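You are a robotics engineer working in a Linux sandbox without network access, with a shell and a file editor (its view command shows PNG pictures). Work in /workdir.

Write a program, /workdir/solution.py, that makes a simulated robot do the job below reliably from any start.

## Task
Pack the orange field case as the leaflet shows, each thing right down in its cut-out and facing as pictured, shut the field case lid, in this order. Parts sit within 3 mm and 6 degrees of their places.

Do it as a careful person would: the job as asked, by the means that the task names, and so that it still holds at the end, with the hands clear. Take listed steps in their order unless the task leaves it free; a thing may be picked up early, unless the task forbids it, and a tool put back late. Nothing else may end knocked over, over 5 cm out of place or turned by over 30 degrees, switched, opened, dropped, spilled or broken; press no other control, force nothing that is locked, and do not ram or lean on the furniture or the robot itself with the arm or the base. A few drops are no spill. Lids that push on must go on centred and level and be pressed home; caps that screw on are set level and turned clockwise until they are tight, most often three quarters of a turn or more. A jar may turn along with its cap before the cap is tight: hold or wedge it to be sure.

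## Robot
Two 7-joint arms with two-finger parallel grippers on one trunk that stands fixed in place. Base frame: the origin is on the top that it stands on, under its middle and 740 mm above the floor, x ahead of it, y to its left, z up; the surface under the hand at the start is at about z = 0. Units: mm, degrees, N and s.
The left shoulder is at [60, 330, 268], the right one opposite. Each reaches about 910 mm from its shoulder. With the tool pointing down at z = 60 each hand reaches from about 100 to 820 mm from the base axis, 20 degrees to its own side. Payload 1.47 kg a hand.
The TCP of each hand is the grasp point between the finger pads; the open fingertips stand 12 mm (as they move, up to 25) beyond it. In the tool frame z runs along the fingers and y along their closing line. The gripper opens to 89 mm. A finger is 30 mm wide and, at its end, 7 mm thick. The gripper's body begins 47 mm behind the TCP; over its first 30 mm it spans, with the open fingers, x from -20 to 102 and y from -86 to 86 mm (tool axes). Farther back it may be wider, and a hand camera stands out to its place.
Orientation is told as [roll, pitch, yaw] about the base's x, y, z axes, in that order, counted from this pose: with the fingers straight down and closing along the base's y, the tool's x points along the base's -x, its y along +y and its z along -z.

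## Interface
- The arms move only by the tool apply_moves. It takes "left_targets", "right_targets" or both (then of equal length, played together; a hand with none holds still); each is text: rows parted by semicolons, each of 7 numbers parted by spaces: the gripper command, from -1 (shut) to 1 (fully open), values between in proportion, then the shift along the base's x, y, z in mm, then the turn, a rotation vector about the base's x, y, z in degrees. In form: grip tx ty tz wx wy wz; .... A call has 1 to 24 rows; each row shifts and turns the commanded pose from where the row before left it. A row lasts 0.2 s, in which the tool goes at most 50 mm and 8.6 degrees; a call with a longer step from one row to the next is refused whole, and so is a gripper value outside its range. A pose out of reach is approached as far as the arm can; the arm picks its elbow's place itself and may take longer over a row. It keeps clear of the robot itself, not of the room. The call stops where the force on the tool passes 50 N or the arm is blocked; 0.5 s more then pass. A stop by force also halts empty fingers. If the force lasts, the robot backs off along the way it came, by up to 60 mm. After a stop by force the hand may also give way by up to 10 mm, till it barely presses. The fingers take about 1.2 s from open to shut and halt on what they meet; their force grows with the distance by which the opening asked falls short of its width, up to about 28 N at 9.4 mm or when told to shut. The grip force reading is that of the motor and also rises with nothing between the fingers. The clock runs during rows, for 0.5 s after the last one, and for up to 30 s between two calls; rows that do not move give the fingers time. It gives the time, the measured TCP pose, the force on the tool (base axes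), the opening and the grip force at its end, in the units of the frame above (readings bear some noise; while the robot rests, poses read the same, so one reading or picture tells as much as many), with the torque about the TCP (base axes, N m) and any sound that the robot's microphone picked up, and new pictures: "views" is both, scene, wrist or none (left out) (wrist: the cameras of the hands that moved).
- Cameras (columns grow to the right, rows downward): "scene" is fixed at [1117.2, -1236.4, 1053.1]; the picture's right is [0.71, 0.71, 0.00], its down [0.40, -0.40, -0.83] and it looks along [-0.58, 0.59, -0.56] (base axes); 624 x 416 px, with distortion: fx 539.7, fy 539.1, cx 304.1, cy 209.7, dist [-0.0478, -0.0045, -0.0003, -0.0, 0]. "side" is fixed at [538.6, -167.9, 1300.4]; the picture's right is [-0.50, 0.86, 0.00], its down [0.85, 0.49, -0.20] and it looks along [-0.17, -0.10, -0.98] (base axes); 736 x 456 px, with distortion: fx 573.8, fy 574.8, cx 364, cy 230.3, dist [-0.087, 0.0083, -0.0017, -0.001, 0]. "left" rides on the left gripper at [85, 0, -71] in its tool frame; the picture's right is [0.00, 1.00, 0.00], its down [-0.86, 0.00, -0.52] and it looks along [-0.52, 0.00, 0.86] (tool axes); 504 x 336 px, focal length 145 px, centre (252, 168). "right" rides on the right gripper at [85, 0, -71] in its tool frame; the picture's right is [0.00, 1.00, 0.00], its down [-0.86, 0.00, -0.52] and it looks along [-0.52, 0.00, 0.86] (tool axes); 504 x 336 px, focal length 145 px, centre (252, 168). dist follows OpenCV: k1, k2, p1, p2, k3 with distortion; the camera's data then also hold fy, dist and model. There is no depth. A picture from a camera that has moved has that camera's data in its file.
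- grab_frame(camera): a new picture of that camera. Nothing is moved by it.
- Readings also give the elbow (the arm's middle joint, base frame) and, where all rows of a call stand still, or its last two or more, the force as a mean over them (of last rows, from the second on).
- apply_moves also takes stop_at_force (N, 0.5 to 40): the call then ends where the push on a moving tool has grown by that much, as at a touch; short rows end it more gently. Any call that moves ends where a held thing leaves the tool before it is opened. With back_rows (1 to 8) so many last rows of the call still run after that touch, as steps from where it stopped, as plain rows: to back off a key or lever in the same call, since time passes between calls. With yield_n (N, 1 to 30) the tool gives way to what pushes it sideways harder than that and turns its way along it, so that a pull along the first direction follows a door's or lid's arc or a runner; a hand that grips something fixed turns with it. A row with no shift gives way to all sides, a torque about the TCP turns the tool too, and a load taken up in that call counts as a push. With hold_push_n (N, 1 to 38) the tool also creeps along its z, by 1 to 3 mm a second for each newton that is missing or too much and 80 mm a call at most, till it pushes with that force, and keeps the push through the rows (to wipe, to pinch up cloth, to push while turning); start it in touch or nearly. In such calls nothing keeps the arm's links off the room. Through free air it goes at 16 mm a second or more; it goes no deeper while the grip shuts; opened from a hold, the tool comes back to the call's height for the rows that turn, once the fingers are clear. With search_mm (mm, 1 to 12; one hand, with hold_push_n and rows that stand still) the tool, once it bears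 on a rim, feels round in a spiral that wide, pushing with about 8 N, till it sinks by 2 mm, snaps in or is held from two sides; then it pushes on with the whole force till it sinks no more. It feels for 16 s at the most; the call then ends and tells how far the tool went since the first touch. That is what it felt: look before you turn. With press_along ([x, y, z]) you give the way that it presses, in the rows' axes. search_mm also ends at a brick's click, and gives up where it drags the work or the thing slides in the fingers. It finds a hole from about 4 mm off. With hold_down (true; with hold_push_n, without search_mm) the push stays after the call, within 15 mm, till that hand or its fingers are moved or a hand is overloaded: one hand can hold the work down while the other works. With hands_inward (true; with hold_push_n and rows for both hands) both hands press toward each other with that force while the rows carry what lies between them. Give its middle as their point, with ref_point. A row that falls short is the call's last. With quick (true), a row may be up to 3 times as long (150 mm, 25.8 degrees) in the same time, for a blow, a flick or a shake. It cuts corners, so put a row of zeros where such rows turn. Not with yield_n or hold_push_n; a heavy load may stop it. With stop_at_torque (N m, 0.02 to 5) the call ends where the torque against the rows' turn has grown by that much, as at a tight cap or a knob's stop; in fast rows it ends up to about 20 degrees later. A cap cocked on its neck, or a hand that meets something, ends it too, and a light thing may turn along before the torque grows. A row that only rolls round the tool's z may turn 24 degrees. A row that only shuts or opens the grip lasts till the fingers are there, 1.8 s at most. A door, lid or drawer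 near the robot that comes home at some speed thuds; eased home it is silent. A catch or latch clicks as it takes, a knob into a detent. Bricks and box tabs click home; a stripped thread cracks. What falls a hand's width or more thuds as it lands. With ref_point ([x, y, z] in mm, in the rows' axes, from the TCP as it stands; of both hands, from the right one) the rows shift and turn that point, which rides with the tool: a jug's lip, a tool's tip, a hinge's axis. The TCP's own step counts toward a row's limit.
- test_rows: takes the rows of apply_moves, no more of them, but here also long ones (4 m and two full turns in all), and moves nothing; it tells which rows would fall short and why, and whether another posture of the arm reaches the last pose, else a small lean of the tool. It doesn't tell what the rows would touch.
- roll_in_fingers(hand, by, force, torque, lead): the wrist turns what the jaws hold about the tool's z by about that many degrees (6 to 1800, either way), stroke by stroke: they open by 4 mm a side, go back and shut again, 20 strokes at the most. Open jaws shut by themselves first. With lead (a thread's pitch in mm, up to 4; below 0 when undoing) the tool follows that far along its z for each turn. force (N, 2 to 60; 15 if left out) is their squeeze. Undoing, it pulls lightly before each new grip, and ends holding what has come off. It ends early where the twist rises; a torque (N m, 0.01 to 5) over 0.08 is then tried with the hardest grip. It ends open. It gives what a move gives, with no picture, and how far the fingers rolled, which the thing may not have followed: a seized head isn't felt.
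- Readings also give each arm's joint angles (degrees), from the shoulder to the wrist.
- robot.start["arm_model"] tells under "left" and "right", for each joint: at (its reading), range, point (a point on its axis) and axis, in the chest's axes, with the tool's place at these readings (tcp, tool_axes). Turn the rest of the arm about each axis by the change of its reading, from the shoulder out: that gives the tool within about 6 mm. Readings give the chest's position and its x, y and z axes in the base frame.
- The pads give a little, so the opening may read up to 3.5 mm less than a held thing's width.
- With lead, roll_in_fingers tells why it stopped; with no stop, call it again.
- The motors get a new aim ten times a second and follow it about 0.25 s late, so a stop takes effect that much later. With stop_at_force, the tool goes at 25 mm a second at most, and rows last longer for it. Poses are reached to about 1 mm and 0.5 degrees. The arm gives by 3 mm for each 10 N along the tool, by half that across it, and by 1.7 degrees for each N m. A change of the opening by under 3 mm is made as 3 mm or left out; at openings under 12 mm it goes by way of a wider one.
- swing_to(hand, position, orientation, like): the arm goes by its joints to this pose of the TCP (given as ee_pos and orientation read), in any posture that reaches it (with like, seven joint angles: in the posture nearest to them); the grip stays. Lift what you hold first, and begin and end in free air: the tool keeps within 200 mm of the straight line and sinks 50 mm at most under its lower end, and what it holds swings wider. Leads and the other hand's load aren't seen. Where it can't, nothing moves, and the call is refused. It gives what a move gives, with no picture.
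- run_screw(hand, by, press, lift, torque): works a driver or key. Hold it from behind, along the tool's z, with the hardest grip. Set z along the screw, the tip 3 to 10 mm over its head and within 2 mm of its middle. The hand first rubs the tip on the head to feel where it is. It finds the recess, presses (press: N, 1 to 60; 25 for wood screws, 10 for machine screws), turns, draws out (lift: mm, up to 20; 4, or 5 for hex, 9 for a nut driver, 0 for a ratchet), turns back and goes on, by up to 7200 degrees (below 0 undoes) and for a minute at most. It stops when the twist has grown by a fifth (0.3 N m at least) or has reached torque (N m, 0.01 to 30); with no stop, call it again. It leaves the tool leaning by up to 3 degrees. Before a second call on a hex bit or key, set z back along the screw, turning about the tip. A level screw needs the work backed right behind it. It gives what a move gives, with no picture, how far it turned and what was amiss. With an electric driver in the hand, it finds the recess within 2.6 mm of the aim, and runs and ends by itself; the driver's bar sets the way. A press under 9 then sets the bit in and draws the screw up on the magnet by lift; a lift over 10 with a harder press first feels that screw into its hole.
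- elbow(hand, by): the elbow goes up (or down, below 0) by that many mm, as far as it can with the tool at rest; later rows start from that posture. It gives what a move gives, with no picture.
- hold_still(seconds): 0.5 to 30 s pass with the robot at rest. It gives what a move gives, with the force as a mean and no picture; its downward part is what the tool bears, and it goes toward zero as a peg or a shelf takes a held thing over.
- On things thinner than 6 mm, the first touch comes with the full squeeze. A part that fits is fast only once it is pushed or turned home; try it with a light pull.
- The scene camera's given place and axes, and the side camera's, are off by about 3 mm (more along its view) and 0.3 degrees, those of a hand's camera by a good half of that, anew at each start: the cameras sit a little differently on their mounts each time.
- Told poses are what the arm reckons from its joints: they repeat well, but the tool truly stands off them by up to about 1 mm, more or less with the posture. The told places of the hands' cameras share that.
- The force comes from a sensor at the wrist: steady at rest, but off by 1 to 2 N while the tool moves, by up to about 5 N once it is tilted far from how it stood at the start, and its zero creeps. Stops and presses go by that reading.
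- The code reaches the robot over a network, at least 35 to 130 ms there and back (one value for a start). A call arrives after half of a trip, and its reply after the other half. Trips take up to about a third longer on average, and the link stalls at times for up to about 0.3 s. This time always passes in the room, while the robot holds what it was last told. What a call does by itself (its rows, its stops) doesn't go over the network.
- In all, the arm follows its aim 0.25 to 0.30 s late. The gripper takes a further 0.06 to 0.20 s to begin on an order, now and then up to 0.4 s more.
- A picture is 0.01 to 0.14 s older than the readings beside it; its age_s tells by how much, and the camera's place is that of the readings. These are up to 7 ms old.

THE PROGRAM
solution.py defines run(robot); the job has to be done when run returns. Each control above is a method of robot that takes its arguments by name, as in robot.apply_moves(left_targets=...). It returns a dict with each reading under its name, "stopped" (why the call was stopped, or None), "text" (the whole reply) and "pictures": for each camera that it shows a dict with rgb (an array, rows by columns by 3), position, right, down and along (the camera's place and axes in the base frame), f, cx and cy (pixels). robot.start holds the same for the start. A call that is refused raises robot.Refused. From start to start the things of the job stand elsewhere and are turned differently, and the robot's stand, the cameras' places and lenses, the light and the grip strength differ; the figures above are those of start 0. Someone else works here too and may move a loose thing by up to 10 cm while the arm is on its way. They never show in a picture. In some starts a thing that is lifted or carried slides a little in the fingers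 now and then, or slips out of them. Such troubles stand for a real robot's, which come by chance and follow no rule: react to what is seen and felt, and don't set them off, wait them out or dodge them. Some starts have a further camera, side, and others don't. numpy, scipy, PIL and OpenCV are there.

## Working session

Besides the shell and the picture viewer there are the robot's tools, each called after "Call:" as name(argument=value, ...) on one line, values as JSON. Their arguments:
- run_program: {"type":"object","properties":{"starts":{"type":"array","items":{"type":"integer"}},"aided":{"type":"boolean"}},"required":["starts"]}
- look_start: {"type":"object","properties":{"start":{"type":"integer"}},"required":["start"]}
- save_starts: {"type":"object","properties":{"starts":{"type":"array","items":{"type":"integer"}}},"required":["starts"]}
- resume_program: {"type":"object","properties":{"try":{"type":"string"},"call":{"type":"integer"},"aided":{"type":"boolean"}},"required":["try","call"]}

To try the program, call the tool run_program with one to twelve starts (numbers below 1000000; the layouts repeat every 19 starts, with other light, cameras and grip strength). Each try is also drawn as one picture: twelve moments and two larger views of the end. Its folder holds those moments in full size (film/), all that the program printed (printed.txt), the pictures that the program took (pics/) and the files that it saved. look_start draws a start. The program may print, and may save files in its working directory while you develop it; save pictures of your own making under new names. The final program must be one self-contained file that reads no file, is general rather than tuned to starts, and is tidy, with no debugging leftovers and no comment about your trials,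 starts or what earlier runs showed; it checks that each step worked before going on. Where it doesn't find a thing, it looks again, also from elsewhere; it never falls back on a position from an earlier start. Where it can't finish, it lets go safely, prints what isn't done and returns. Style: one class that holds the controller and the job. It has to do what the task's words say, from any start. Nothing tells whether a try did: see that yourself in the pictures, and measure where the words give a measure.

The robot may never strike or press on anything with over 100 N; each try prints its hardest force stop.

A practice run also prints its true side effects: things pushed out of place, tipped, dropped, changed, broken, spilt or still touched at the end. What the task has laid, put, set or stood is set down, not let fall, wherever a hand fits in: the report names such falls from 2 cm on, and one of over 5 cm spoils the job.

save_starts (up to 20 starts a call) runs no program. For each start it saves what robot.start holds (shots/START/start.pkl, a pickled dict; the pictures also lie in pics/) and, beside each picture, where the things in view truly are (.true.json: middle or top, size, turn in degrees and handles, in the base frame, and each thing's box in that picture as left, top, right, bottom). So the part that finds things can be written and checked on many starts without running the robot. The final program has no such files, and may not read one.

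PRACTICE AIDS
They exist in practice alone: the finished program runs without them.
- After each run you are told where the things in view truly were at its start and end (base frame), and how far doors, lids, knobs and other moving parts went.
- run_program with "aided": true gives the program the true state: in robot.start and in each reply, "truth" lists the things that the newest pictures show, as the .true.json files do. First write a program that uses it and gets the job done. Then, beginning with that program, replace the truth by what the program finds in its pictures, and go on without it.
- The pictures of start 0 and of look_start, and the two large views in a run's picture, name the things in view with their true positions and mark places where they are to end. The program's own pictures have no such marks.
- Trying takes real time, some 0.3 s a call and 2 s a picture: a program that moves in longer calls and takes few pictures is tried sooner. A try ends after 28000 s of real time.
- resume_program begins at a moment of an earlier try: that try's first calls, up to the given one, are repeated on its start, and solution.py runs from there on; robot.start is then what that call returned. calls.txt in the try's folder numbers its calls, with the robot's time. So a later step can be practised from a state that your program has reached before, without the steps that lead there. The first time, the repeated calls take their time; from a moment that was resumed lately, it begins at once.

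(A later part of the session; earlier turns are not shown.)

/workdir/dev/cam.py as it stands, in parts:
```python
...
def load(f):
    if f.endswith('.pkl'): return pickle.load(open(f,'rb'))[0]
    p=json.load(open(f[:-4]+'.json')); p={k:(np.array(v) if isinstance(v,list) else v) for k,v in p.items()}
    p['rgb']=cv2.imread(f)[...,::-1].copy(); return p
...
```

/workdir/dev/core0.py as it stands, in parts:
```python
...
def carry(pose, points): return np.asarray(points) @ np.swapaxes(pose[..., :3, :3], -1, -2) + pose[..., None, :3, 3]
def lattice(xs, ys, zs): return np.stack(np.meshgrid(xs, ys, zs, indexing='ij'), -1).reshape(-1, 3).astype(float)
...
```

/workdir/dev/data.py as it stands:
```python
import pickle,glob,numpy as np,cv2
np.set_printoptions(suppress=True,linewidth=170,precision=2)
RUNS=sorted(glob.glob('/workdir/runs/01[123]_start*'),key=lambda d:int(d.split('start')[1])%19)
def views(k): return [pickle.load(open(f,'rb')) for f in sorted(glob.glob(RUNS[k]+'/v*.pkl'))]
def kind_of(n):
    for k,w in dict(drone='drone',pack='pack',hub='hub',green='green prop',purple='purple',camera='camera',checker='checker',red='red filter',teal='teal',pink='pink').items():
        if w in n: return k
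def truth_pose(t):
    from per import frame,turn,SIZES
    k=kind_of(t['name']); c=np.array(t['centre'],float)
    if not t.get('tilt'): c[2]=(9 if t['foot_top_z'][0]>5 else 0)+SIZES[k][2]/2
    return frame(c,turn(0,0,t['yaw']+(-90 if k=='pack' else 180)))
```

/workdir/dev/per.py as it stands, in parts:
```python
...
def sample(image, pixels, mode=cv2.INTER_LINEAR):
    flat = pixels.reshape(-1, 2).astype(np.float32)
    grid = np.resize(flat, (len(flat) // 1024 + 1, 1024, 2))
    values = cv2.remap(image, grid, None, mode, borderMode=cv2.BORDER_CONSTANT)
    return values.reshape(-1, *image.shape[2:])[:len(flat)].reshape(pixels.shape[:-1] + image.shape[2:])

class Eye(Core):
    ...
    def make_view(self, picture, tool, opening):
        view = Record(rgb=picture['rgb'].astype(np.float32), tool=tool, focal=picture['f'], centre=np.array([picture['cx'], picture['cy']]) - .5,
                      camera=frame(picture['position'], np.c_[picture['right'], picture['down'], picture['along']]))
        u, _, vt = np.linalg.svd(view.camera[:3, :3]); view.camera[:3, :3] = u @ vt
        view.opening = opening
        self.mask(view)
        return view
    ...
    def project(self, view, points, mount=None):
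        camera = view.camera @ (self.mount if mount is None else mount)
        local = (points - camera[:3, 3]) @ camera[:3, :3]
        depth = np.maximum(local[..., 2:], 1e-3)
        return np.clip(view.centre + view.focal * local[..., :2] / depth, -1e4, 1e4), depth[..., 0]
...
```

View /tmp/a.png

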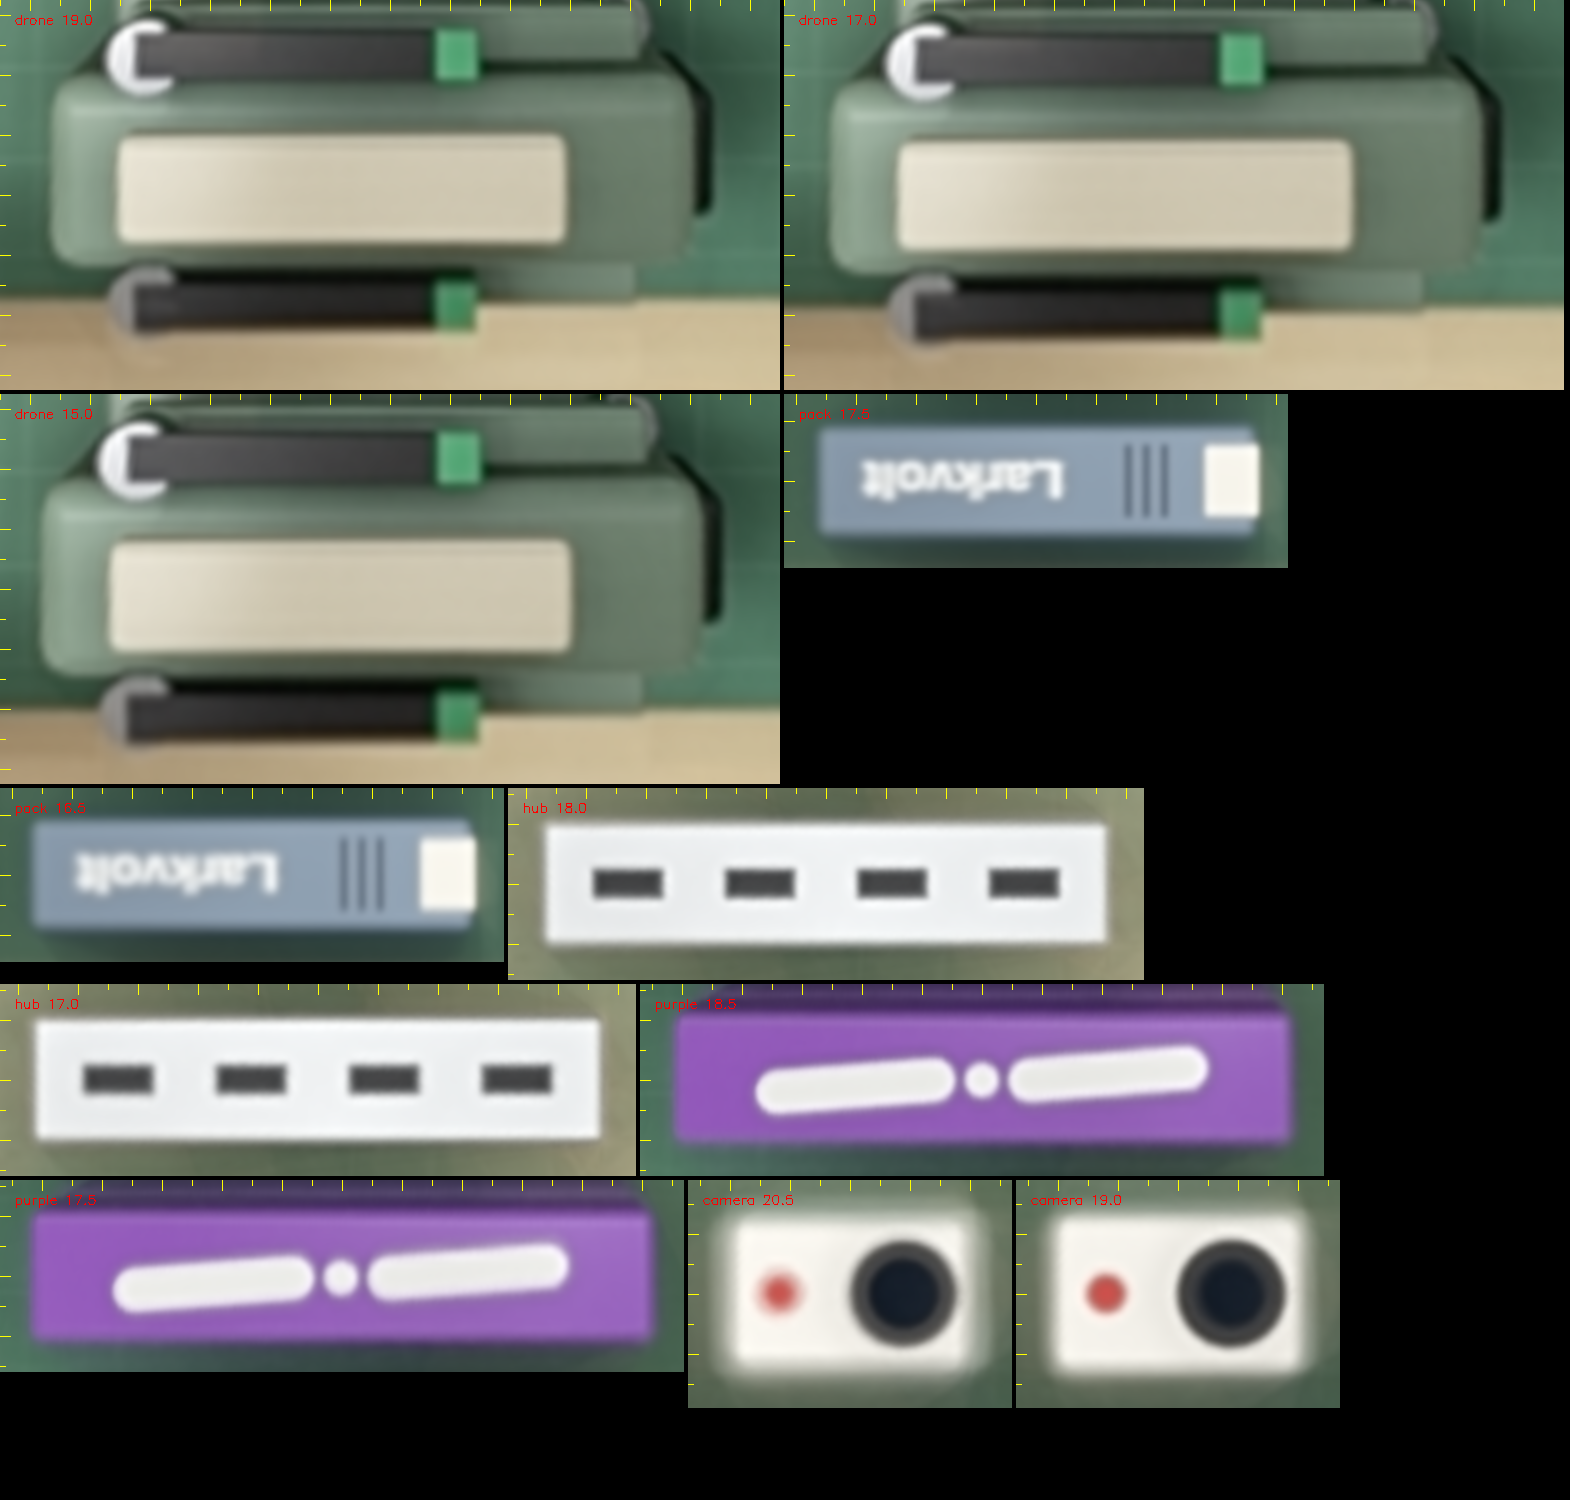

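```bash
cd /workdir/dev; cat > t8.py <<'E'
from data import *; from per import *; from mont import *
cal=pickle.load(open('cal.pkl','rb')); C={}
def box(x,y,z): return lattice(np.linspace(*x,5) if len(x)>1 else x,np.linspace(*y,4) if len(y)>1 else y,np.linspace(*z,3) if len(z)>1 else z)
G={}
for k in range(19):
    V=views(k); s=Eye(); s.case,s.mount=cal[k]; off=s.case[:3,3]-np.round(s.case[:3,3],-1)
    W=[s.make_view(p,p['tool'],p['width']) for p in V]
    def get(v,P):
        uv=s.project(v,P)[0]; return sample(v.rgb,uv)[sample(v.free,uv)>.99]
    fl=np.concatenate([get(v,carry(s.case,box((-75,-55),(-115,-40),[31]))) for v in W[:5]]); fo=np.concatenate([get(v,carry(s.case,box((30,45),(10,135),[51]))) for v in W[:5]])
    g=np.median(fl/fl[:,1:2],0); g2=np.median(fo/fo[:,1:2],0)
    def add(c,a):
        if len(a): C.setdefault(c,[]).append(np.c_[a/g,np.full(len(a),k)])
    mat=[];wood=[]
    for p,v in zip(V,W):
        if p['tag']=='home': continue
        a=get(v,carry(s.case,box((-130,130),(-385,-170),[9]))); b=get(v,carry(s.case,box((-130,130),(170,385),[9]))); a=np.r_[a,b]; a=a[(a[:,1]>1.15*a[:,0])&(a[:,1]>a[:,2])]; add('mat',a); mat.append(a)
        a=get(v,carry(s.case,np.r_[box((150,190),(-500,500),[0]),box((-130,190),(440,500),[0]),box((-100,190),(-500,-440),[0])])); a=a[(a[:,0]>1.15*a[:,2])&(a[:,0]<1.5*a[:,1])]; add('wood',a); wood.append(a)
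        if p['tag']=='case':
            add('foam',get(v,carry(s.case,box((30,45),(10,135),[51])))); add('floor',get(v,carry(s.case,box((-70,-55),(-105,-50),[31])))); add('orange',get(v,carry(s.case,box([103],(-120,120),[53]))))
        else: add('orange2',get(v,carry(s.case,box((-90,90),[150*np.sign(s.eye(v)[1]+250)],(20,45)))) if abs(s.eye(v)[1]+250)>220 else [])
        for t in p['truth']:
            kd=kind_of(t['name'])
            if not kd or t.get('tilt'): continue
            T=truth_pose(t); T[:3,3]+=off; E=carry(np.linalg.inv(T),s.eye(v)[None])[0]; L,Wd,H=np.array(SIZES[kd])/2
            if np.linalg.norm(E)>260 or E[2]<.6*np.linalg.norm(E): continue
            top=dict(drone=dict(drone=box((35,45),(-8,8),[16]),cream=box((-38,22),(-5,5),[19]),prop=box((-30,0),[21,-21],[18]),tipg=box([11],[21,-21],[18])),pack=dict(pack=box((-30,8),[-6.5,6.5],[17]),white=box((31,34),(-3,3),[17.5])),
                     hub=dict(hub=box((-40,40),[-6,6],[18]),port=box([11],[0],[18])),green=dict(green=box((42,48),(-6,6),[18]),white=box((12,30),[1],[18])),purple=dict(purple=box((42,48),(-6,6),[18])),
                     camera=dict(camera=box((-17,-5),[-8,8],[17.5]),lens=box((5,11),(-3,3),[20])),checker=dict(checker=box((-21,-9),[-8,8],[17.5]),screen=box((0,17),(-5,5),[18]))).get(kd) or {kd:box((-3,3),[-9,9],[19])}
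            for c,P in top.items(): add(c,get(v,carry(T,P)))
            if kd==kind_of(p['tag']):
                for ax,h in ((0,L),(1,Wd)):
                    if abs(E[ax])>h+45 and kd!='drone':
                        P=box((-4,4),[h],(-8,10)) if ax else box([h],(-4,4),(-8,8)); P[:,ax]*=np.sign(E[ax]); add(kd+' side',get(v,carry(T,P)))
    m=np.median(np.concatenate(mat),0)/g; w=np.median(np.concatenate(wood),0)/g
    print(k,g,g2,m,m/m[1],w,w/w[1]); G[k]=g
C={c:np.concatenate(a) for c,a in C.items()}; pickle.dump((C,G),open('col.pkl','wb'))
for c,a in C.items():
    h=cv2.cvtColor(a[None,:,:3].astype(np.float32)/255,cv2.COLOR_RGB2HSV)[0]; z=np.exp(1j*np.radians(h[:,0])); m=np.degrees(np.angle(z.mean()))%360; h[:,0]=m+(h[:,0]-m+180)%360-180
    q=np.percentile(h,[3,50,97],axis=0); print('%-13s %6d hue %4.0f %4.0f %4.0f  sat %.2f %.2f %.2f  val %.2f %.2f %.2f'%(c,len(a),*q.T.ravel()))
E
python t8.py
```

```text
0 [1.   1.   0.99] [1.02 1.   1.02] [61.05 95.59 73.8 ] [0.64 1.   0.77] [201.46 178.28 136.21] [1.13 1.   0.76]
1 [1.   1.   0.92] [1.01 1.   0.95] [46.66 75.66 57.45] [0.62 1.   0.76] [166.01 141.32 103.55] [1.17 1.   0.73]
2 [0.97 1.   1.04] [0.96 1.   1.14] [53.54 85.94 69.  ] [0.62 1.   0.8 ] [188.32 163.64 125.85] [1.15 1.   0.77]
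3 [0.97 1.   1.  ] [0.95 1.   1.04] [ 66.07 103.53  81.73] [0.64 1.   0.79] [216.4  191.21 146.97] [1.13 1.   0.77]
4 [0.96 1.   1.  ] [0.94 1.   1.05] [53.48 86.93 69.25] [0.62 1.   0.8 ] [192.95 170.53 130.26] [1.13 1.   0.76]
5 [0.98 1.   0.99] [0.98 1.   1.05] [55.44 87.87 69.53] [0.63 1.   0.79] [183.81 162.64 124.62] [1.13 1.   0.77]
6 [0.97 1.   0.98] [1.01 1.   1.  ] [ 72.26 108.29  82.76] [0.67 1.   0.76] [225.   199.84 152.93] [1.13 1.   0.77]
7 [0.98 1.   0.98] [1.01 1.   1.  ] [ 67.65 103.44  79.75] [0.65 1.   0.77] [205.12 183.97 142.1 ] [1.11 1.   0.77]
8 [0.97 1.   0.99] [0.96 1.   1.08] [45.09 73.39 58.18] [0.61 1.   0.79] [164.17 140.23 106.08] [1.17 1.   0.76]
9 [1.03 1.   0.97] [1.04 1.   1.05] [52.37 83.66 66.83] [0.63 1.   0.8 ] [173.77 152.46 118.06] [1.14 1.   0.77]
10 [0.97 1.   0.98] [0.96 1.   1.02] [60.21 94.78 72.8 ] [0.64 1.   0.77] [200.45 174.29 131.08] [1.15 1.   0.75]
11 [1.   1.   0.96] [1.02 1.   0.97] [56.2  86.97 66.07] [0.65 1.   0.76] [185.44 160.12 117.4 ] [1.16 1.   0.73]
12 [0.98 1.   1.  ] [0.99 1.   1.06] [59.08 92.59 73.15] [0.64 1.   0.79] [207.19 182.69 139.16] [1.13 1.   0.76]
13 [1.05 1.   0.95] [1.07 1.   0.98] [48.31 76.54 58.52] [0.63 1.   0.76] [172.11 149.39 110.93] [1.15 1.   0.74]
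14 [1.   1.   0.99] [1.   1.   1.04] [53.45 85.51 67.07] [0.63 1.   0.78] [185.82 163.04 124.07] [1.14 1.   0.76]
15 [1.   1.   0.98] [1.02 1.   1.02] [57.15 88.85 69.65] [0.64 1.   0.78] [186.61 164.81 124.97] [1.13 1.   0.76]
16 [1.05 1.   0.92] [1.08 1.   0.92] [53.02 82.36 62.74] [0.64 1.   0.76] [180.11 153.92 111.7 ] [1.17 1.   0.73]
17 [0.97 1.   1.02] [0.95 1.   1.12] [53.97 86.25 70.58] [0.63 1.   0.82] [184.84 161.91 126.18] [1.14 1.   0.78]
18 [0.95 1.   1.  ] [0.93 1.   1.07] [50.12 80.93 63.94] [0.62 1.   0.79] [179.12 158.61 122.  ] [1.13 1.   0.77]
mat            10698 hue  117  145  157  sat 0.20 0.37 0.62  val 0.13 0.34 0.55
wood           11095 hue   34   38   41  sat 0.26 0.34 0.41  val 0.54 0.73 0.91
foam            1500 hue  209  245  382  sat 0.02 0.05 0.12  val 0.12 0.21 0.28
floor           1351 hue -136   37  207  sat 0.00 0.01 0.02  val 0.55 0.74 0.88
orange           217 hue   19   22   27  sat 0.63 0.73 0.79  val 0.72 0.83 1.03
hub             1611 hue  217  260  389  sat 0.01 0.02 0.05  val 0.47 0.76 1.02
port              81 hue  182  252  402  sat 0.02 0.06 0.16  val 0.06 0.18 0.30
orange2         5874 hue    9   17   21  sat 0.77 0.94 0.99  val 0.15 0.30 0.49
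pack           14493 hue  209  214  229  sat 0.03 0.22 0.30  val 0.40 0.64 0.93
white          14691 hue  -32   32   50  sat 0.01 0.04 0.09  val 0.71 0.88 1.03
drone           2555 hue  107  127  140  sat 0.12 0.16 0.19  val 0.32 0.49 0.64
cream           2112 hue   33   39   44  sat 0.08 0.11 0.21  val 0.64 0.81 0.98
prop            2065 hue -126   40  181  sat 0.02 0.11 0.40  val 0.09 0.39 0.94
tipg             445 hue   37   86  146  sat 0.08 0.29 0.57  val 0.37 0.67 0.93
pink            4307 hue  327  334  345  sat 0.15 0.28 0.45  val 0.63 0.83 1.00
checker         6531 hue   43   49   54  sat 0.46 0.68 0.91  val 0.20 0.79 1.01
screen          6540 hue   91  126  141  sat 0.06 0.17 0.23  val 0.39 0.61 0.83
purple          5710 hue  271  274  278  sat 0.25 0.59 0.67  val 0.44 0.66 0.87
teal            2948 hue  174  181  184  sat 0.16 0.44 0.69  val 0.38 0.59 0.86
green           3881 hue  114  123  127  sat 0.37 0.57 0.64  val 0.39 0.58 0.80
red             3906 hue   -2    2    6  sat 0.14 0.48 0.89  val 0.49 0.75 0.99
teal side        396 hue  130  167  177  sat 0.32 0.79 0.91  val 0.10 0.18 0.33
checker side     462 hue   40   46   48  sat 0.83 0.90 0.97  val 0.30 0.41 0.77
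green side       285 hue   92  126  131  sat 0.52 0.80 0.96  val 0.07 0.18 0.38
purple side      375 hue  259  269  277  sat 0.56 0.67 0.83  val 0.11 0.22 0.46
red side         468 hue    1    6   13  sat 0.76 0.91 0.97  val 0.14 0.25 0.38
pink side        558 hue  342  349  366  sat 0.43 0.51 0.62  val 0.17 0.33 0.51
hub side         240 hue   32   45  134  sat 0.29 0.38 0.49  val 0.11 0.23 0.45
pack side       3311 hue   62  200  213  sat 0.11 0.48 0.70  val 0.03 0.11 0.37
camera          3083 hue   -6   19   36  sat 0.02 0.05 0.45  val 0.57 0.80 1.00
lens            3037 hue  208  217  329  sat 0.03 0.52 0.77  val 0.04 0.10 0.87
camera side      231 hue   29   47   80  sat 0.08 0.13 0.26  val 0.19 0.36 0.56
```

```bash
cd /workdir; ls; ls dev; cat dev/core0.py
```

```text
dev
pics
runs
shots
solution.py
start0
base.py
cal.pkl
cal5.npy
cam.py
casefit.py
col.pkl
collect.py
core0.py
data.py
layouts.pkl
mont.py
per.py
t1.py
t2.py
t3.py
t4.py
t5.py
t6.py
t7.py
t8.py
import pickle
import numpy as np
import cv2
from scipy.spatial.transform import Rotation

DOWN = np.diag([-1., 1., -1.])
def turn(*vector): return Rotation.from_rotvec(np.array(vector, float), degrees=True).as_matrix()
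def frame(position=(0, 0, 0), axes=np.eye(3)):
    pose = np.eye(4); pose[:3, :3], pose[:3, 3] = axes, position
    return pose
def tool_pose(position, angles):
    return frame(position, Rotation.from_euler('xyz', angles, degrees=True).as_matrix() @ DOWN)
def tool_angles(pose): return Rotation.from_matrix(pose[:3, :3] @ DOWN).as_euler('xyz', degrees=True)
def carry(pose, points): return np.asarray(points) @ np.swapaxes(pose[..., :3, :3], -1, -2) + pose[..., None, :3, 3]
def lattice(xs, ys, zs): return np.stack(np.meshgrid(xs, ys, zs, indexing='ij'), -1).reshape(-1, 3).astype(float)
def fingertip(opening): return np.sqrt(55 ** 2 - (opening / 2 - 9) ** 2) - 30

class Core:
    def __init__(self, robot):
        self.robot = robot; self.now = dict(robot.start); self.arms = robot.start['arm_model']
        self.opening = {'left': 89., 'right': 89.}; self.n = 0; self.solids = []
    def pose(self, hand='right'): return tool_pose(self.now[hand + '_ee_pos'], self.now[hand + '_orientation'])
    def forward(self, hand, joints):
        model = self.arms[hand]
        pose = np.tile(frame(self.now['chest position']), (len(joints), 1, 1))
        points, axes = [], []
        for k, (point, axis) in enumerate(zip(np.array(model['point']), np.array(model['axis']))):
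            points.append(pose[:, :3, :3] @ point + pose[:, :3, 3]); axes.append(pose[:, :3, :3] @ axis)
            link = np.tile(np.eye(4), (len(joints), 1, 1))
            link[:, :3, :3] = Rotation.from_rotvec(np.outer(joints[:, k] - model['at'][k], axis), degrees=True).as_matrix()
            link[:, :3, 3] = point - link[:, :3, :3] @ point
            pose = pose @ link
        return pose @ frame(model['tcp'], np.array(model['tool_axes']).T), np.stack(points, 1), np.stack(axes, 1)
    def inverse(self, hand, poses):
        side = 1 if hand == 'right' else -1
        wrist = poses[:, :3, 3] - 250 * poses[:, :3, 2] - self.arms[hand]['point'][0]
        bearing = np.degrees(np.arctan2(wrist[:, 1], wrist[:, 0]))
        yaw = np.degrees(np.arctan2(-poses[:, 0, 1], poses[:, 1, 1]))
        joints = np.tile([0., 0, 0, 120, 0, 60, 0], (len(poses), 1))
        joints[:, 0], joints[:, 6] = side * bearing, side * ((bearing - yaw) % 360 - 180)
        free = [0, 1, 3, 4, 5, 6]
        for _ in range(25):
            reached, points, axes = self.forward(hand, joints)
            twist = Rotation.from_matrix(poses[:, :3, :3] @ reached[:, :3, :3].transpose(0, 2, 1)).as_rotvec()
            error = np.c_[poses[:, :3, 3] - reached[:, :3, 3], 200 * twist]
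            if abs(error).max() < .3: break
            rows = np.concatenate([np.cross(axes, reached[:, None, :3, 3] - points), 200 * axes], 2)[:, free]
            step = np.degrees(np.linalg.solve(rows @ rows.transpose(0, 2, 1) + 25 * np.eye(6), rows @ error[..., None]))[..., 0]
            joints[:, free] += step * np.minimum(1, 25 / (abs(step).max(1, keepdims=True) + 1e-9))
        good = (abs(error).max(1) < 1) & (joints[:, 3] > 15) & (joints[:, 3] < 181) & (joints[:, 5] > 8) & (abs(joints[:, 4]) < 110) & (abs(joints[:, 6]) < 150) & (points[:, 3, 0] > -80)
        return joints, points, good
    def hand_points(self, opening):
        tip, half = fingertip(opening), opening / 2
        span, back = (np.interp(opening, [0, 31, 62, 89], v) for v in ([52, 66, 79, 86], [42, 44, 54, 66]))
        outline = [(half, tip), (half + 7, tip), (half + 8, tip - 6), (half + 13, tip - 12), (half + 14, tip - 20), (half + 18, tip - 30), (half + 25, tip - 40), (half + 33, tip - 52), (span, -back), (span - 10, -back - 25)]
        fingers = [(x, s * y, z) for y, z in outline for s in (-1, 1) for x in (-15, -7.5, 0, 7.5, 15)]
        body = np.r_[lattice([-27, 0, 27], [-52, -26, 0, 26, 52], [-47, -65]), lattice([-35, 0, 35], [-52, -26, 0, 26, 52], [-85, -115, -145]), lattice([-62, -48], [-16, 0, 16], [-80, -102, -125]),
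                     [(x, y, z) for x, z in ((50, -85), (70, -78), (86, -69), (102, -60), (115, -83), (90, -100)) for y in (-17, 0, 17)]]
        wrist = lattice([0], [0], np.arange(-170, -260, -25))
        return np.r_[fingers, body, wrist], np.r_[np.zeros(len(fingers)), np.full(len(body), 3), np.full(len(wrist), 46)]
    def gaps(self, points, radii):
        gap = points[..., 2] - radii
        for pose, half in self.solids:
            d = abs((points - pose[:3, 3]) @ pose[:3, :3]) - half
            gap = np.minimum(gap, np.linalg.norm(np.maximum(d, 0), axis=-1) + np.minimum(d.max(-1), 0) - radii)
        return gap.min(-1)
    def clearance(self, hand, poses):
        joints, links, good = self.inverse(hand, poses)
        points, radii = self.hand_points(self.opening[hand])
        share = np.linspace(0, 1, 9)[:, None]
        arm = links[:, 3:4] * share + links[:, 5:6] * (1 - share)
        gap = np.minimum(self.gaps(carry(poses, points), radii), self.gaps(arm, 55))
        return np.where(good, gap, -99), joints
    def set_case(self, c):
        lid = c @ frame((-108, 0, 53), turn(0, -102, 0))
        self.solids = [(c @ frame((0, 0, 26)), (105, 150, 27)), (lid @ frame((108, 0, 16)), (106, 150, 16)), (lid @ frame((221, 0, 16)), (8, 25, 4)),
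                       (c @ frame((-350, -390, 120), turn(0, -29, 0)), (25, 235, 175)), (frame((30, 0, 300)), (45, 45, 300))]
    def between(self, a, b):
        ends = []
        for pose in (a, b):
            angles = tool_angles(pose); bearing = np.degrees(np.arctan2(pose[1, 3] + 330, pose[0, 3] - 60))
            angles[2] = bearing + (angles[2] - bearing) % 360
            ends.append(np.r_[pose[:3, 3], angles])
        d = ends[1] - ends[0]
        n = int(np.ceil(max(np.linalg.norm(d[:3]) / 40, np.linalg.norm(d[3:]) / 7.5, 1e-9)))
        return [tool_pose(v[:3], v[3:]) for v in np.linspace(*ends, n + 1)[1:]]
    def follow(self, poses, hand='right', **options):
        rows, last = [], self.pose(hand)
        for pose in poses:
            twist = Rotation.from_matrix(pose[:3, :3] @ last[:3, :3].T).as_rotvec(degrees=True)
            rows.append(' '.join('%.3f' % v for v in (self.opening[hand] / 44.5 - 1, *(pose[:3, 3] - last[:3, 3]), *twist))); last = pose
        for k in range(0, len(rows), 24):
            reply = self.robot.apply_moves(**{hand + '_targets': ';'.join(rows[k:k + 24])}, **options)
            self.now.update(reply)
            if reply['stopped']: print('STOP', reply['stopped']); return False
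        return True
    def travel(self, goal, hand='right'):
        start = self.pose(hand)
        for lane in (0, self.case[0, 3] + 30, self.case[0, 3] + 90):
            for height in (0, 150, 220):
                stops = [start]
                for end in (start, goal):
                    via = end.copy(); via[0, 3] = max(via[0, 3], lane); via[2, 3] = max(via[2, 3], height); stops.append(via)
                stops.append(goal)
                path = np.array([p for a, b in zip(stops, stops[1:]) if not np.allclose(a, b) for p in self.between(a, b)])
                gap, joints = self.clearance(hand, path)
                if gap.min() > 10:
                    ok = self.follow(path, hand)
                    j, links, _ = self.inverse(hand, self.pose(hand)[None])
                    off = self.now[hand + '_elbow'] - links[0, 3]
                    if False:
                        a = np.round(self.now[hand + '_joint angles']); t = self.now['time']; q = self.pose(hand)
                        try: self.now.update(self.robot.elbow(hand=hand, by=30))
                        except self.robot.Refused as e: print(e)
                        print('E', off.round(), a[:3], np.round(self.now[hand + '_joint angles'])[:3], (self.now[hand + '_elbow'] - links[0, 3]).round(), round(self.now['time'] - t, 1), (self.pose(hand) - q)[:3, 3].round(1))
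                    return ok
        print('no route', goal[:3, 3].round(), tool_angles(goal).round()); return False
    def swing(self, hand, goal):
        joints = self.inverse(hand, goal[None])[0][0]
        self.now.update(self.robot.swing_to(hand=hand, position=goal[:3, 3].tolist(), orientation=tool_angles(goal).tolist(), like=joints.tolist()))
    def pic(self, tag):
        o = self.robot.grab_frame(camera='right'); self.n += 1
        p = dict(o['pictures']['right']); p['tag'] = tag; p['truth'] = o.get('truth'); p['tool'] = self.pose(); p['width'] = self.now['right_gripper_width']
        pickle.dump(p, open('v%03d.pkl' % self.n, 'wb')); return p
```

```bash
cd /workdir; cat dev/per.py; cat dev/data.py; cat dev/collect.py; cat dev/t5.py
```

```text
from types import SimpleNamespace as Record
from scipy.optimize import least_squares
from core0 import *
FOAM, FLOOR, RIM, BOARD = 51., 31., 53., 9.
PLAY = 1.6
SIZES = dict(drone=(120, 55, 38), pack=(74, 19, 35), hub=(96, 22, 36), green=(104, 22, 37), purple=(104, 22, 37), camera=(44, 28, 41), checker=(52, 26, 36), red=(28, 28, 38), teal=(28, 28, 38), pink=(28, 28, 38))
ROUND = ('red', 'teal', 'pink')
PLAN = [('drone', -63, -76, -90), ('pack', 15, -126, 0), ('pack', 15, -88, 0), ('pack', 15, -50, 0), ('pack', 15, -12, 0), ('hub', 81, -70, -90), ('green', -80, 76, -90), ('purple', -40, 76, -90),
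        ('camera', 8, 46, -90), ('checker', 8, 110, -90), ('red', 66, 34, 0), ('teal', 66, 77, 0), ('pink', 66, 120, 0)]
TRAY = [202.4, 292.4]
def nudge(change):
    change = np.asarray(change, float)
    pose = np.tile(np.eye(4), change.shape[:-1] + (1, 1))
    pose[..., :3, :3] = Rotation.from_rotvec(change[..., 3:], degrees=True).as_matrix()
    pose[..., :3, 3] = change[..., :3]
    return pose
def unit(v): return v / (np.linalg.norm(v, axis=-1, keepdims=True) + 1e-12)
def outline(length, width, round_, step=4., corner=3.):
    if round_:
        a = np.linspace(0, 2 * np.pi, max(8, int(np.pi * length / step)), endpoint=False)
        normals = np.c_[np.cos(a), np.sin(a), 0 * a]
        return normals * length / 2, normals
    points, normals = [], []
    for normal, out, along in (((1, 0, 0), length, width), ((-1, 0, 0), length, width), ((0, 1, 0), width, length), ((0, -1, 0), width, length)):
        reach = max(along / 2 - corner, along / 6)
        for t in np.linspace(-reach, reach, max(2, int(along / step))):
            points.append(np.multiply(normal, out / 2) + t * np.cross(normal, (0, 0, 1))); normals.append(normal)
    return np.array(points), np.array(normals, float)
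def sample(image, pixels, mode=cv2.INTER_LINEAR):
    flat = pixels.reshape(-1, 2).astype(np.float32)
    grid = np.resize(flat, (len(flat) // 1024 + 1, 1024, 2))
    values = cv2.remap(image, grid, None, mode, borderMode=cv2.BORDER_CONSTANT)
    return values.reshape(-1, *image.shape[2:])[:len(flat)].reshape(pixels.shape[:-1] + image.shape[2:])

class Eye(Core):
    def __init__(self):
        self.mount = np.eye(4); self.things = []; self.case = None
        self.rims = self.case_edges()
    def case_edges(self):
        parts = [outline(*TRAY, False, 5., 12.)]
        for kind, x, y, yaw in PLAN:
            points, normals = outline(SIZES[kind][0] + PLAY, SIZES[kind][1] + PLAY, kind in ROUND, 5., 4.)
            parts.append((points @ turn(0, 0, -yaw) + (x, y, 0), normals @ turn(0, 0, -yaw)))
        slot = np.concatenate([np.full(len(part[0]), k - 1) for k, part in enumerate(parts)])
        return np.concatenate([part[0] for part in parts]) + (0, 0, FOAM), np.concatenate([part[1] for part in parts]), slot
    def make_view(self, picture, tool, opening):
        view = Record(rgb=picture['rgb'].astype(np.float32), tool=tool, focal=picture['f'], centre=np.array([picture['cx'], picture['cy']]) - .5,
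                      camera=frame(picture['position'], np.c_[picture['right'], picture['down'], picture['along']]))
        u, _, vt = np.linalg.svd(view.camera[:3, :3]); view.camera[:3, :3] = u @ vt
        view.opening = opening
        self.mask(view)
        return view
    def mask(self, view):
        tip, half = fingertip(view.opening), view.opening / 2
        view.free = np.zeros(view.rgb.shape[:2], np.float32); view.free[2:270, 2:-2] = 1
        for side in (-1, 1):
            finger = np.r_[lattice([-16, 16], [half - 1, half + 9], [tip + 1, tip - 35]), lattice([-16, 16], [half + 20], [tip - 30]), lattice([-17, 17], [half, half + 48], [-50])]
            hull = cv2.convexHull(self.project(view, carry(view.tool, finger * (1, side, 1)))[0].astype(np.float32))
            cv2.fillConvexPoly(view.free, np.round(hull).astype(np.int32), 0)
        view.free = cv2.erode(view.free, np.ones((3, 3)))
    def project(self, view, points, mount=None):
        camera = view.camera @ (self.mount if mount is None else mount)
        local = (points - camera[:3, 3]) @ camera[:3, :3]
        depth = np.maximum(local[..., 2:], 1e-3)
        return np.clip(view.centre + view.focal * local[..., :2] / depth, -1e4, 1e4), depth[..., 0]
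    def eye(self, view): return (view.camera @ self.mount)[:3, 3]
    def across(self, view, points, normals, tangents):
        pixels = self.project(view, points)[0]
        along = unit(self.project(view, points + tangents)[0] - pixels)
        way = along[:, ::-1] * (1, -1)
        return pixels, way * np.sign(((self.project(view, points + normals)[0] - pixels) * way).sum(1))[:, None]
    def profiles(self, image, pixels, way, reach):
        steps = np.arange(-reach - 1.5, reach + 1.6, .5)
        line = pixels[:, None] + way[:, None] * steps[:, None]
        aside = (way[:, ::-1] * (1, -1))[:, None]
        return steps[2:-2], sum(sample(image, line + k * aside, cv2.INTER_CUBIC) for k in (-1, 0, 1)) / 3
    def peaks(self, steps, strength, pull):
        inner = strength[:, 1:-1]
        crest = (inner >= strength[:, :-2]) & (inner >= strength[:, 2:])
        best = (inner * crest * np.exp(-.5 * (steps[1:-1] / pull) ** 2)).argmax(1) + 1
        rows = np.arange(len(best))
        left, top, right = (strength[rows, best + k] for k in (-1, 0, 1))
        shift = np.clip(.25 * (left - right) / np.minimum(left - 2 * top + right, -1e-6), -.25, .25)
        return steps[best] + shift, top * crest[rows, best - 1]
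    def spot_case(self, view):
        cell = 3.
        ground = lattice(np.arange(60, 800, cell), np.arange(-700, 300, cell), [FOAM]).reshape(-1, len(np.arange(-700, 300, cell)), 3)
        pixels = self.project(view, ground)[0]
        rgb, free = sample(view.rgb, pixels), sample(view.free, pixels)
        red, green, blue = np.moveaxis(rgb + 4, -1, 0)
        orange = cv2.GaussianBlur(np.clip(3 * (red - green) / (red + green) - .45, 0, .5) * free, (0, 0), 1)
        grey = np.clip(1.5 - 5 * (rgb.max(-1) - rgb.min(-1)) / (rgb.max(-1) + 60), 0, 1) * free
        best = (-1, None)
        for yaw in range(-45, 46, 2):
            local = abs(lattice(np.arange(-62, 63) * cell, np.arange(-62, 63) * cell, [0]) @ turn(0, 0, yaw))[:, :2].reshape(125, 125, 2)
            edge = (local - np.divide(TRAY, 2)).max(-1)
            ring, inside, outside = ((mask / mask.sum()).astype(np.float32) for mask in (abs(edge - 2.5) < 2.5, edge < -4, abs(edge - 15) < 6))
            score = 3 * cv2.filter2D(orange, -1, ring - inside) + cv2.filter2D(grey.astype(np.float32), -1, inside - outside)
            index = np.unravel_index(score.argmax(), score.shape)
            if score[index] > best[0]: best = (score[index], frame((*ground[index][:2], 0), turn(0, 0, yaw)))
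        return best
    def fit_case(self, views, calibrate=False, reaches=(3, 2, 1.5)):
        points, normals, slot = self.rims
        for reach in reaches:
            matches = []
            for view in views:
                world, out = carry(self.case, points), normals @ self.case[:3, :3].T
                lifted = points + np.outer(slot < 0, (0, 0, RIM - FOAM))
                world = carry(self.case, lifted)
                pixels, way = self.across(view, world, out, np.cross(out, (0, 0, 1)))
                wall = ((self.project(view, world - (0, 0, FOAM - FLOOR))[0] - pixels) * way).sum(1)
                breadth = ((self.project(view, world + 5 * out)[0] - pixels) * way).sum(1)
                usable = (sample(view.free, pixels) > .99) & (breadth > 1.2) & np.where(slot < 0, True, (wall < -3.5) & (reach < 3.5))
                image = np.log(view.rgb + 30)
                steps, line = self.profiles(np.dstack([view.rgb[..., 0] - .5 * view.rgb[..., 1], view.rgb.mean(-1)]), pixels, way, reach)
                line = np.where((slot < 0)[:, None], line[..., 0], line[..., 1])
                shift, strength = self.peaks(steps, line[:, 4:] - line[:, :-4], 2 * reach)
                usable &= strength > np.where(slot < 0, 15, 7)
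                matches.append((lifted[usable], (pixels + way * shift[:, None])[usable], way[usable], slot[usable], usable))
            def residuals(x):
                case, mount = self.case @ nudge([x[0], x[1], 0, 0, 0, x[2]]), self.mount @ nudge(x[5:11]) if calibrate else self.mount
                rows = [x[:3] * .01, x[3:5] * 2]
                for k, (view, (local, seen, way, which, _)) in enumerate(zip(views, matches)):
                    world = carry(case, local) + (x[11 + 3 * k:14 + 3 * k] if calibrate else 0)
                    rows.append(((self.project(view, world, mount)[0] - seen) * way).sum(1) + np.where(which < 0, x[3], x[4]))
                return np.concatenate(rows + [x[5:11] * .05, x[11:] * 1.5])
            fit = least_squares(residuals, np.zeros(11 + 3 * len(views) if calibrate else 5), loss='soft_l1', f_scale=reach / 8, max_nfev=15)
            self.case = self.case @ nudge([fit.x[0], fit.x[1], 0, 0, 0, fit.x[2]])
            if calibrate: self.mount = self.mount @ nudge(fit.x[5:11])
        self.dbg = fit, matches
        return fit
import pickle,glob,numpy as np,cv2
np.set_printoptions(suppress=True,linewidth=170,precision=2)
RUNS=sorted(glob.glob('/workdir/runs/01[123]_start*'),key=lambda d:int(d.split('start')[1])%19)
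def views(k): return [pickle.load(open(f,'rb')) for f in sorted(glob.glob(RUNS[k]+'/v*.pkl'))]
def kind_of(n):
    for k,w in dict(drone='drone',pack='pack',hub='hub',green='green prop',purple='purple',camera='camera',checker='checker',red='red filter',teal='teal',pink='pink').items():
        if w in n: return k
def truth_pose(t):
    from per import frame,turn,SIZES
    k=kind_of(t['name']); c=np.array(t['centre'],float)
    if not t.get('tilt'): c[2]=(9 if t['foot_top_z'][0]>5 else 0)+SIZES[k][2]/2
    return frame(c,turn(0,0,t['yaw']+(-90 if k=='pack' else 180)))
def run(robot):
    s = Core(robot)
    s.swing('left', tool_pose((300, 420, 420), (0, 0, 180)))
    s.swing('right', tool_pose((480, -300, 400), (0, 0, 180)))
    p = s.pic('home'); T = p['truth']
    c = np.array([t['pivot'] for t in T if 'lid' in t['name']][0]) + [108, 0, -53]
    s.case = frame(c); s.set_case(s.case); seen = {}
    def view(x, y, z, yaw, tag):
        if s.travel(tool_pose(c + [x, y, z], (0, 0, yaw))):
            for t in s.pic(tag)['truth']:
                if 'size' in t and 'case' not in t['name'] and 'board' not in t['name']:
                    seen[(t['name'], tuple(np.round(np.array(t['centre']) / 20)))] = t
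    for v in [(10, 0, 200, 180), (20, 40, 120, 260), (20, -40, 120, 100), (-20, 0, 110, 180)]: view(*v, 'case')
    for v in [(50, -120, 170, 180), (50, -380, 170, 180), (-80, -400, 170, 180), (-60, -270, 170, 180), (60, 110, 170, 180), (50, 330, 170, 180), (-70, 400, 170, 180), (-70, 270, 170, 180)]: view(*v, 'survey')
    for t in sorted(seen.values(), key=lambda t: -t['centre'][1]):
        if 'pack' in t['name'] and t['yaw'] == 90 and t['centre'][1] > -590: continue
        if 'drone' in t['name'] or 'box' in t['name'] or True:
            opts = []
            for yaw in (180, 130, 230, 90, 270):
                for tx, ty in ((70, 65), (70, -65), (10, 0), (115, 0)):
                    for z in (110, 150):
                        g = tool_pose((0, 0, 0), (0, 0, yaw)); g[:3, 3] = np.r_[t['centre'][:2], z] - g[:3, :3] @ [tx, ty, 0]; opts.append(g)
            opts = np.array(opts); gap, j = s.clearance('right', opts)
            cam = carry(opts, [[85, 0, -71]])[:, 0] - t['centre']; cam /= np.linalg.norm(cam, axis=1)[:, None]
            for want in ((0, 1, 0), (0, -1, 0), (1, 0, 0)):
                sc = cam @ want - abs(j[:, 6]) / 500 - opts[:, 2, 3] / 400 - 9 * (gap < 15)
                for k in np.argsort(-sc)[:3]:
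                    if sc[k] > -5 and s.travel(opts[k]): s.pic('close %s' % t['name']); break
import time
from data import *; from per import *; from mont import *
out={}; acc=[]
for k in range(19):
    V=views(k); s=Eye(); t0=time.time()
    W=[s.make_view(p,p['tool'],p['width']) for p in V if p['tag'] in('home','case')]
    sc,s.case=s.spot_case(W[0]); c0=s.case.copy()
    s.fit_case(W[:1],False,(4,2))
    fit=s.fit_case(W,True,(10,5,3,2,1.5))
    r=fit.fun[5:-6-3*len(W)]; M=s.dbg[1]; which=np.concatenate([m[3] for m in M]); idx=np.concatenate([np.where(m[4])[0] for m in M])
    print(k,'%.2f'%sc,c0[:2,3],s.case[:2,3],'%.2f'%np.degrees(s.case[1,0]),s.mount[:3,3],Rotation.from_matrix(s.mount[:3,:3]).as_rotvec(degrees=True),fit.x[3:5],len(r),'%.2f %.2f'%(np.median(abs(r[which<0])),np.median(abs(r[which>=0]))),'%.2f'%abs(fit.x[11:]).max(),'%.1fs'%(time.time()-t0))
    out[k]=(s.case,s.mount)
pickle.dump(out,open('cal.pkl','wb'))
p=V[3]; v=W[3]; mont([v.rgb*(.5+.5*v.free[...,None]) for v in W[2:4]],2)
```

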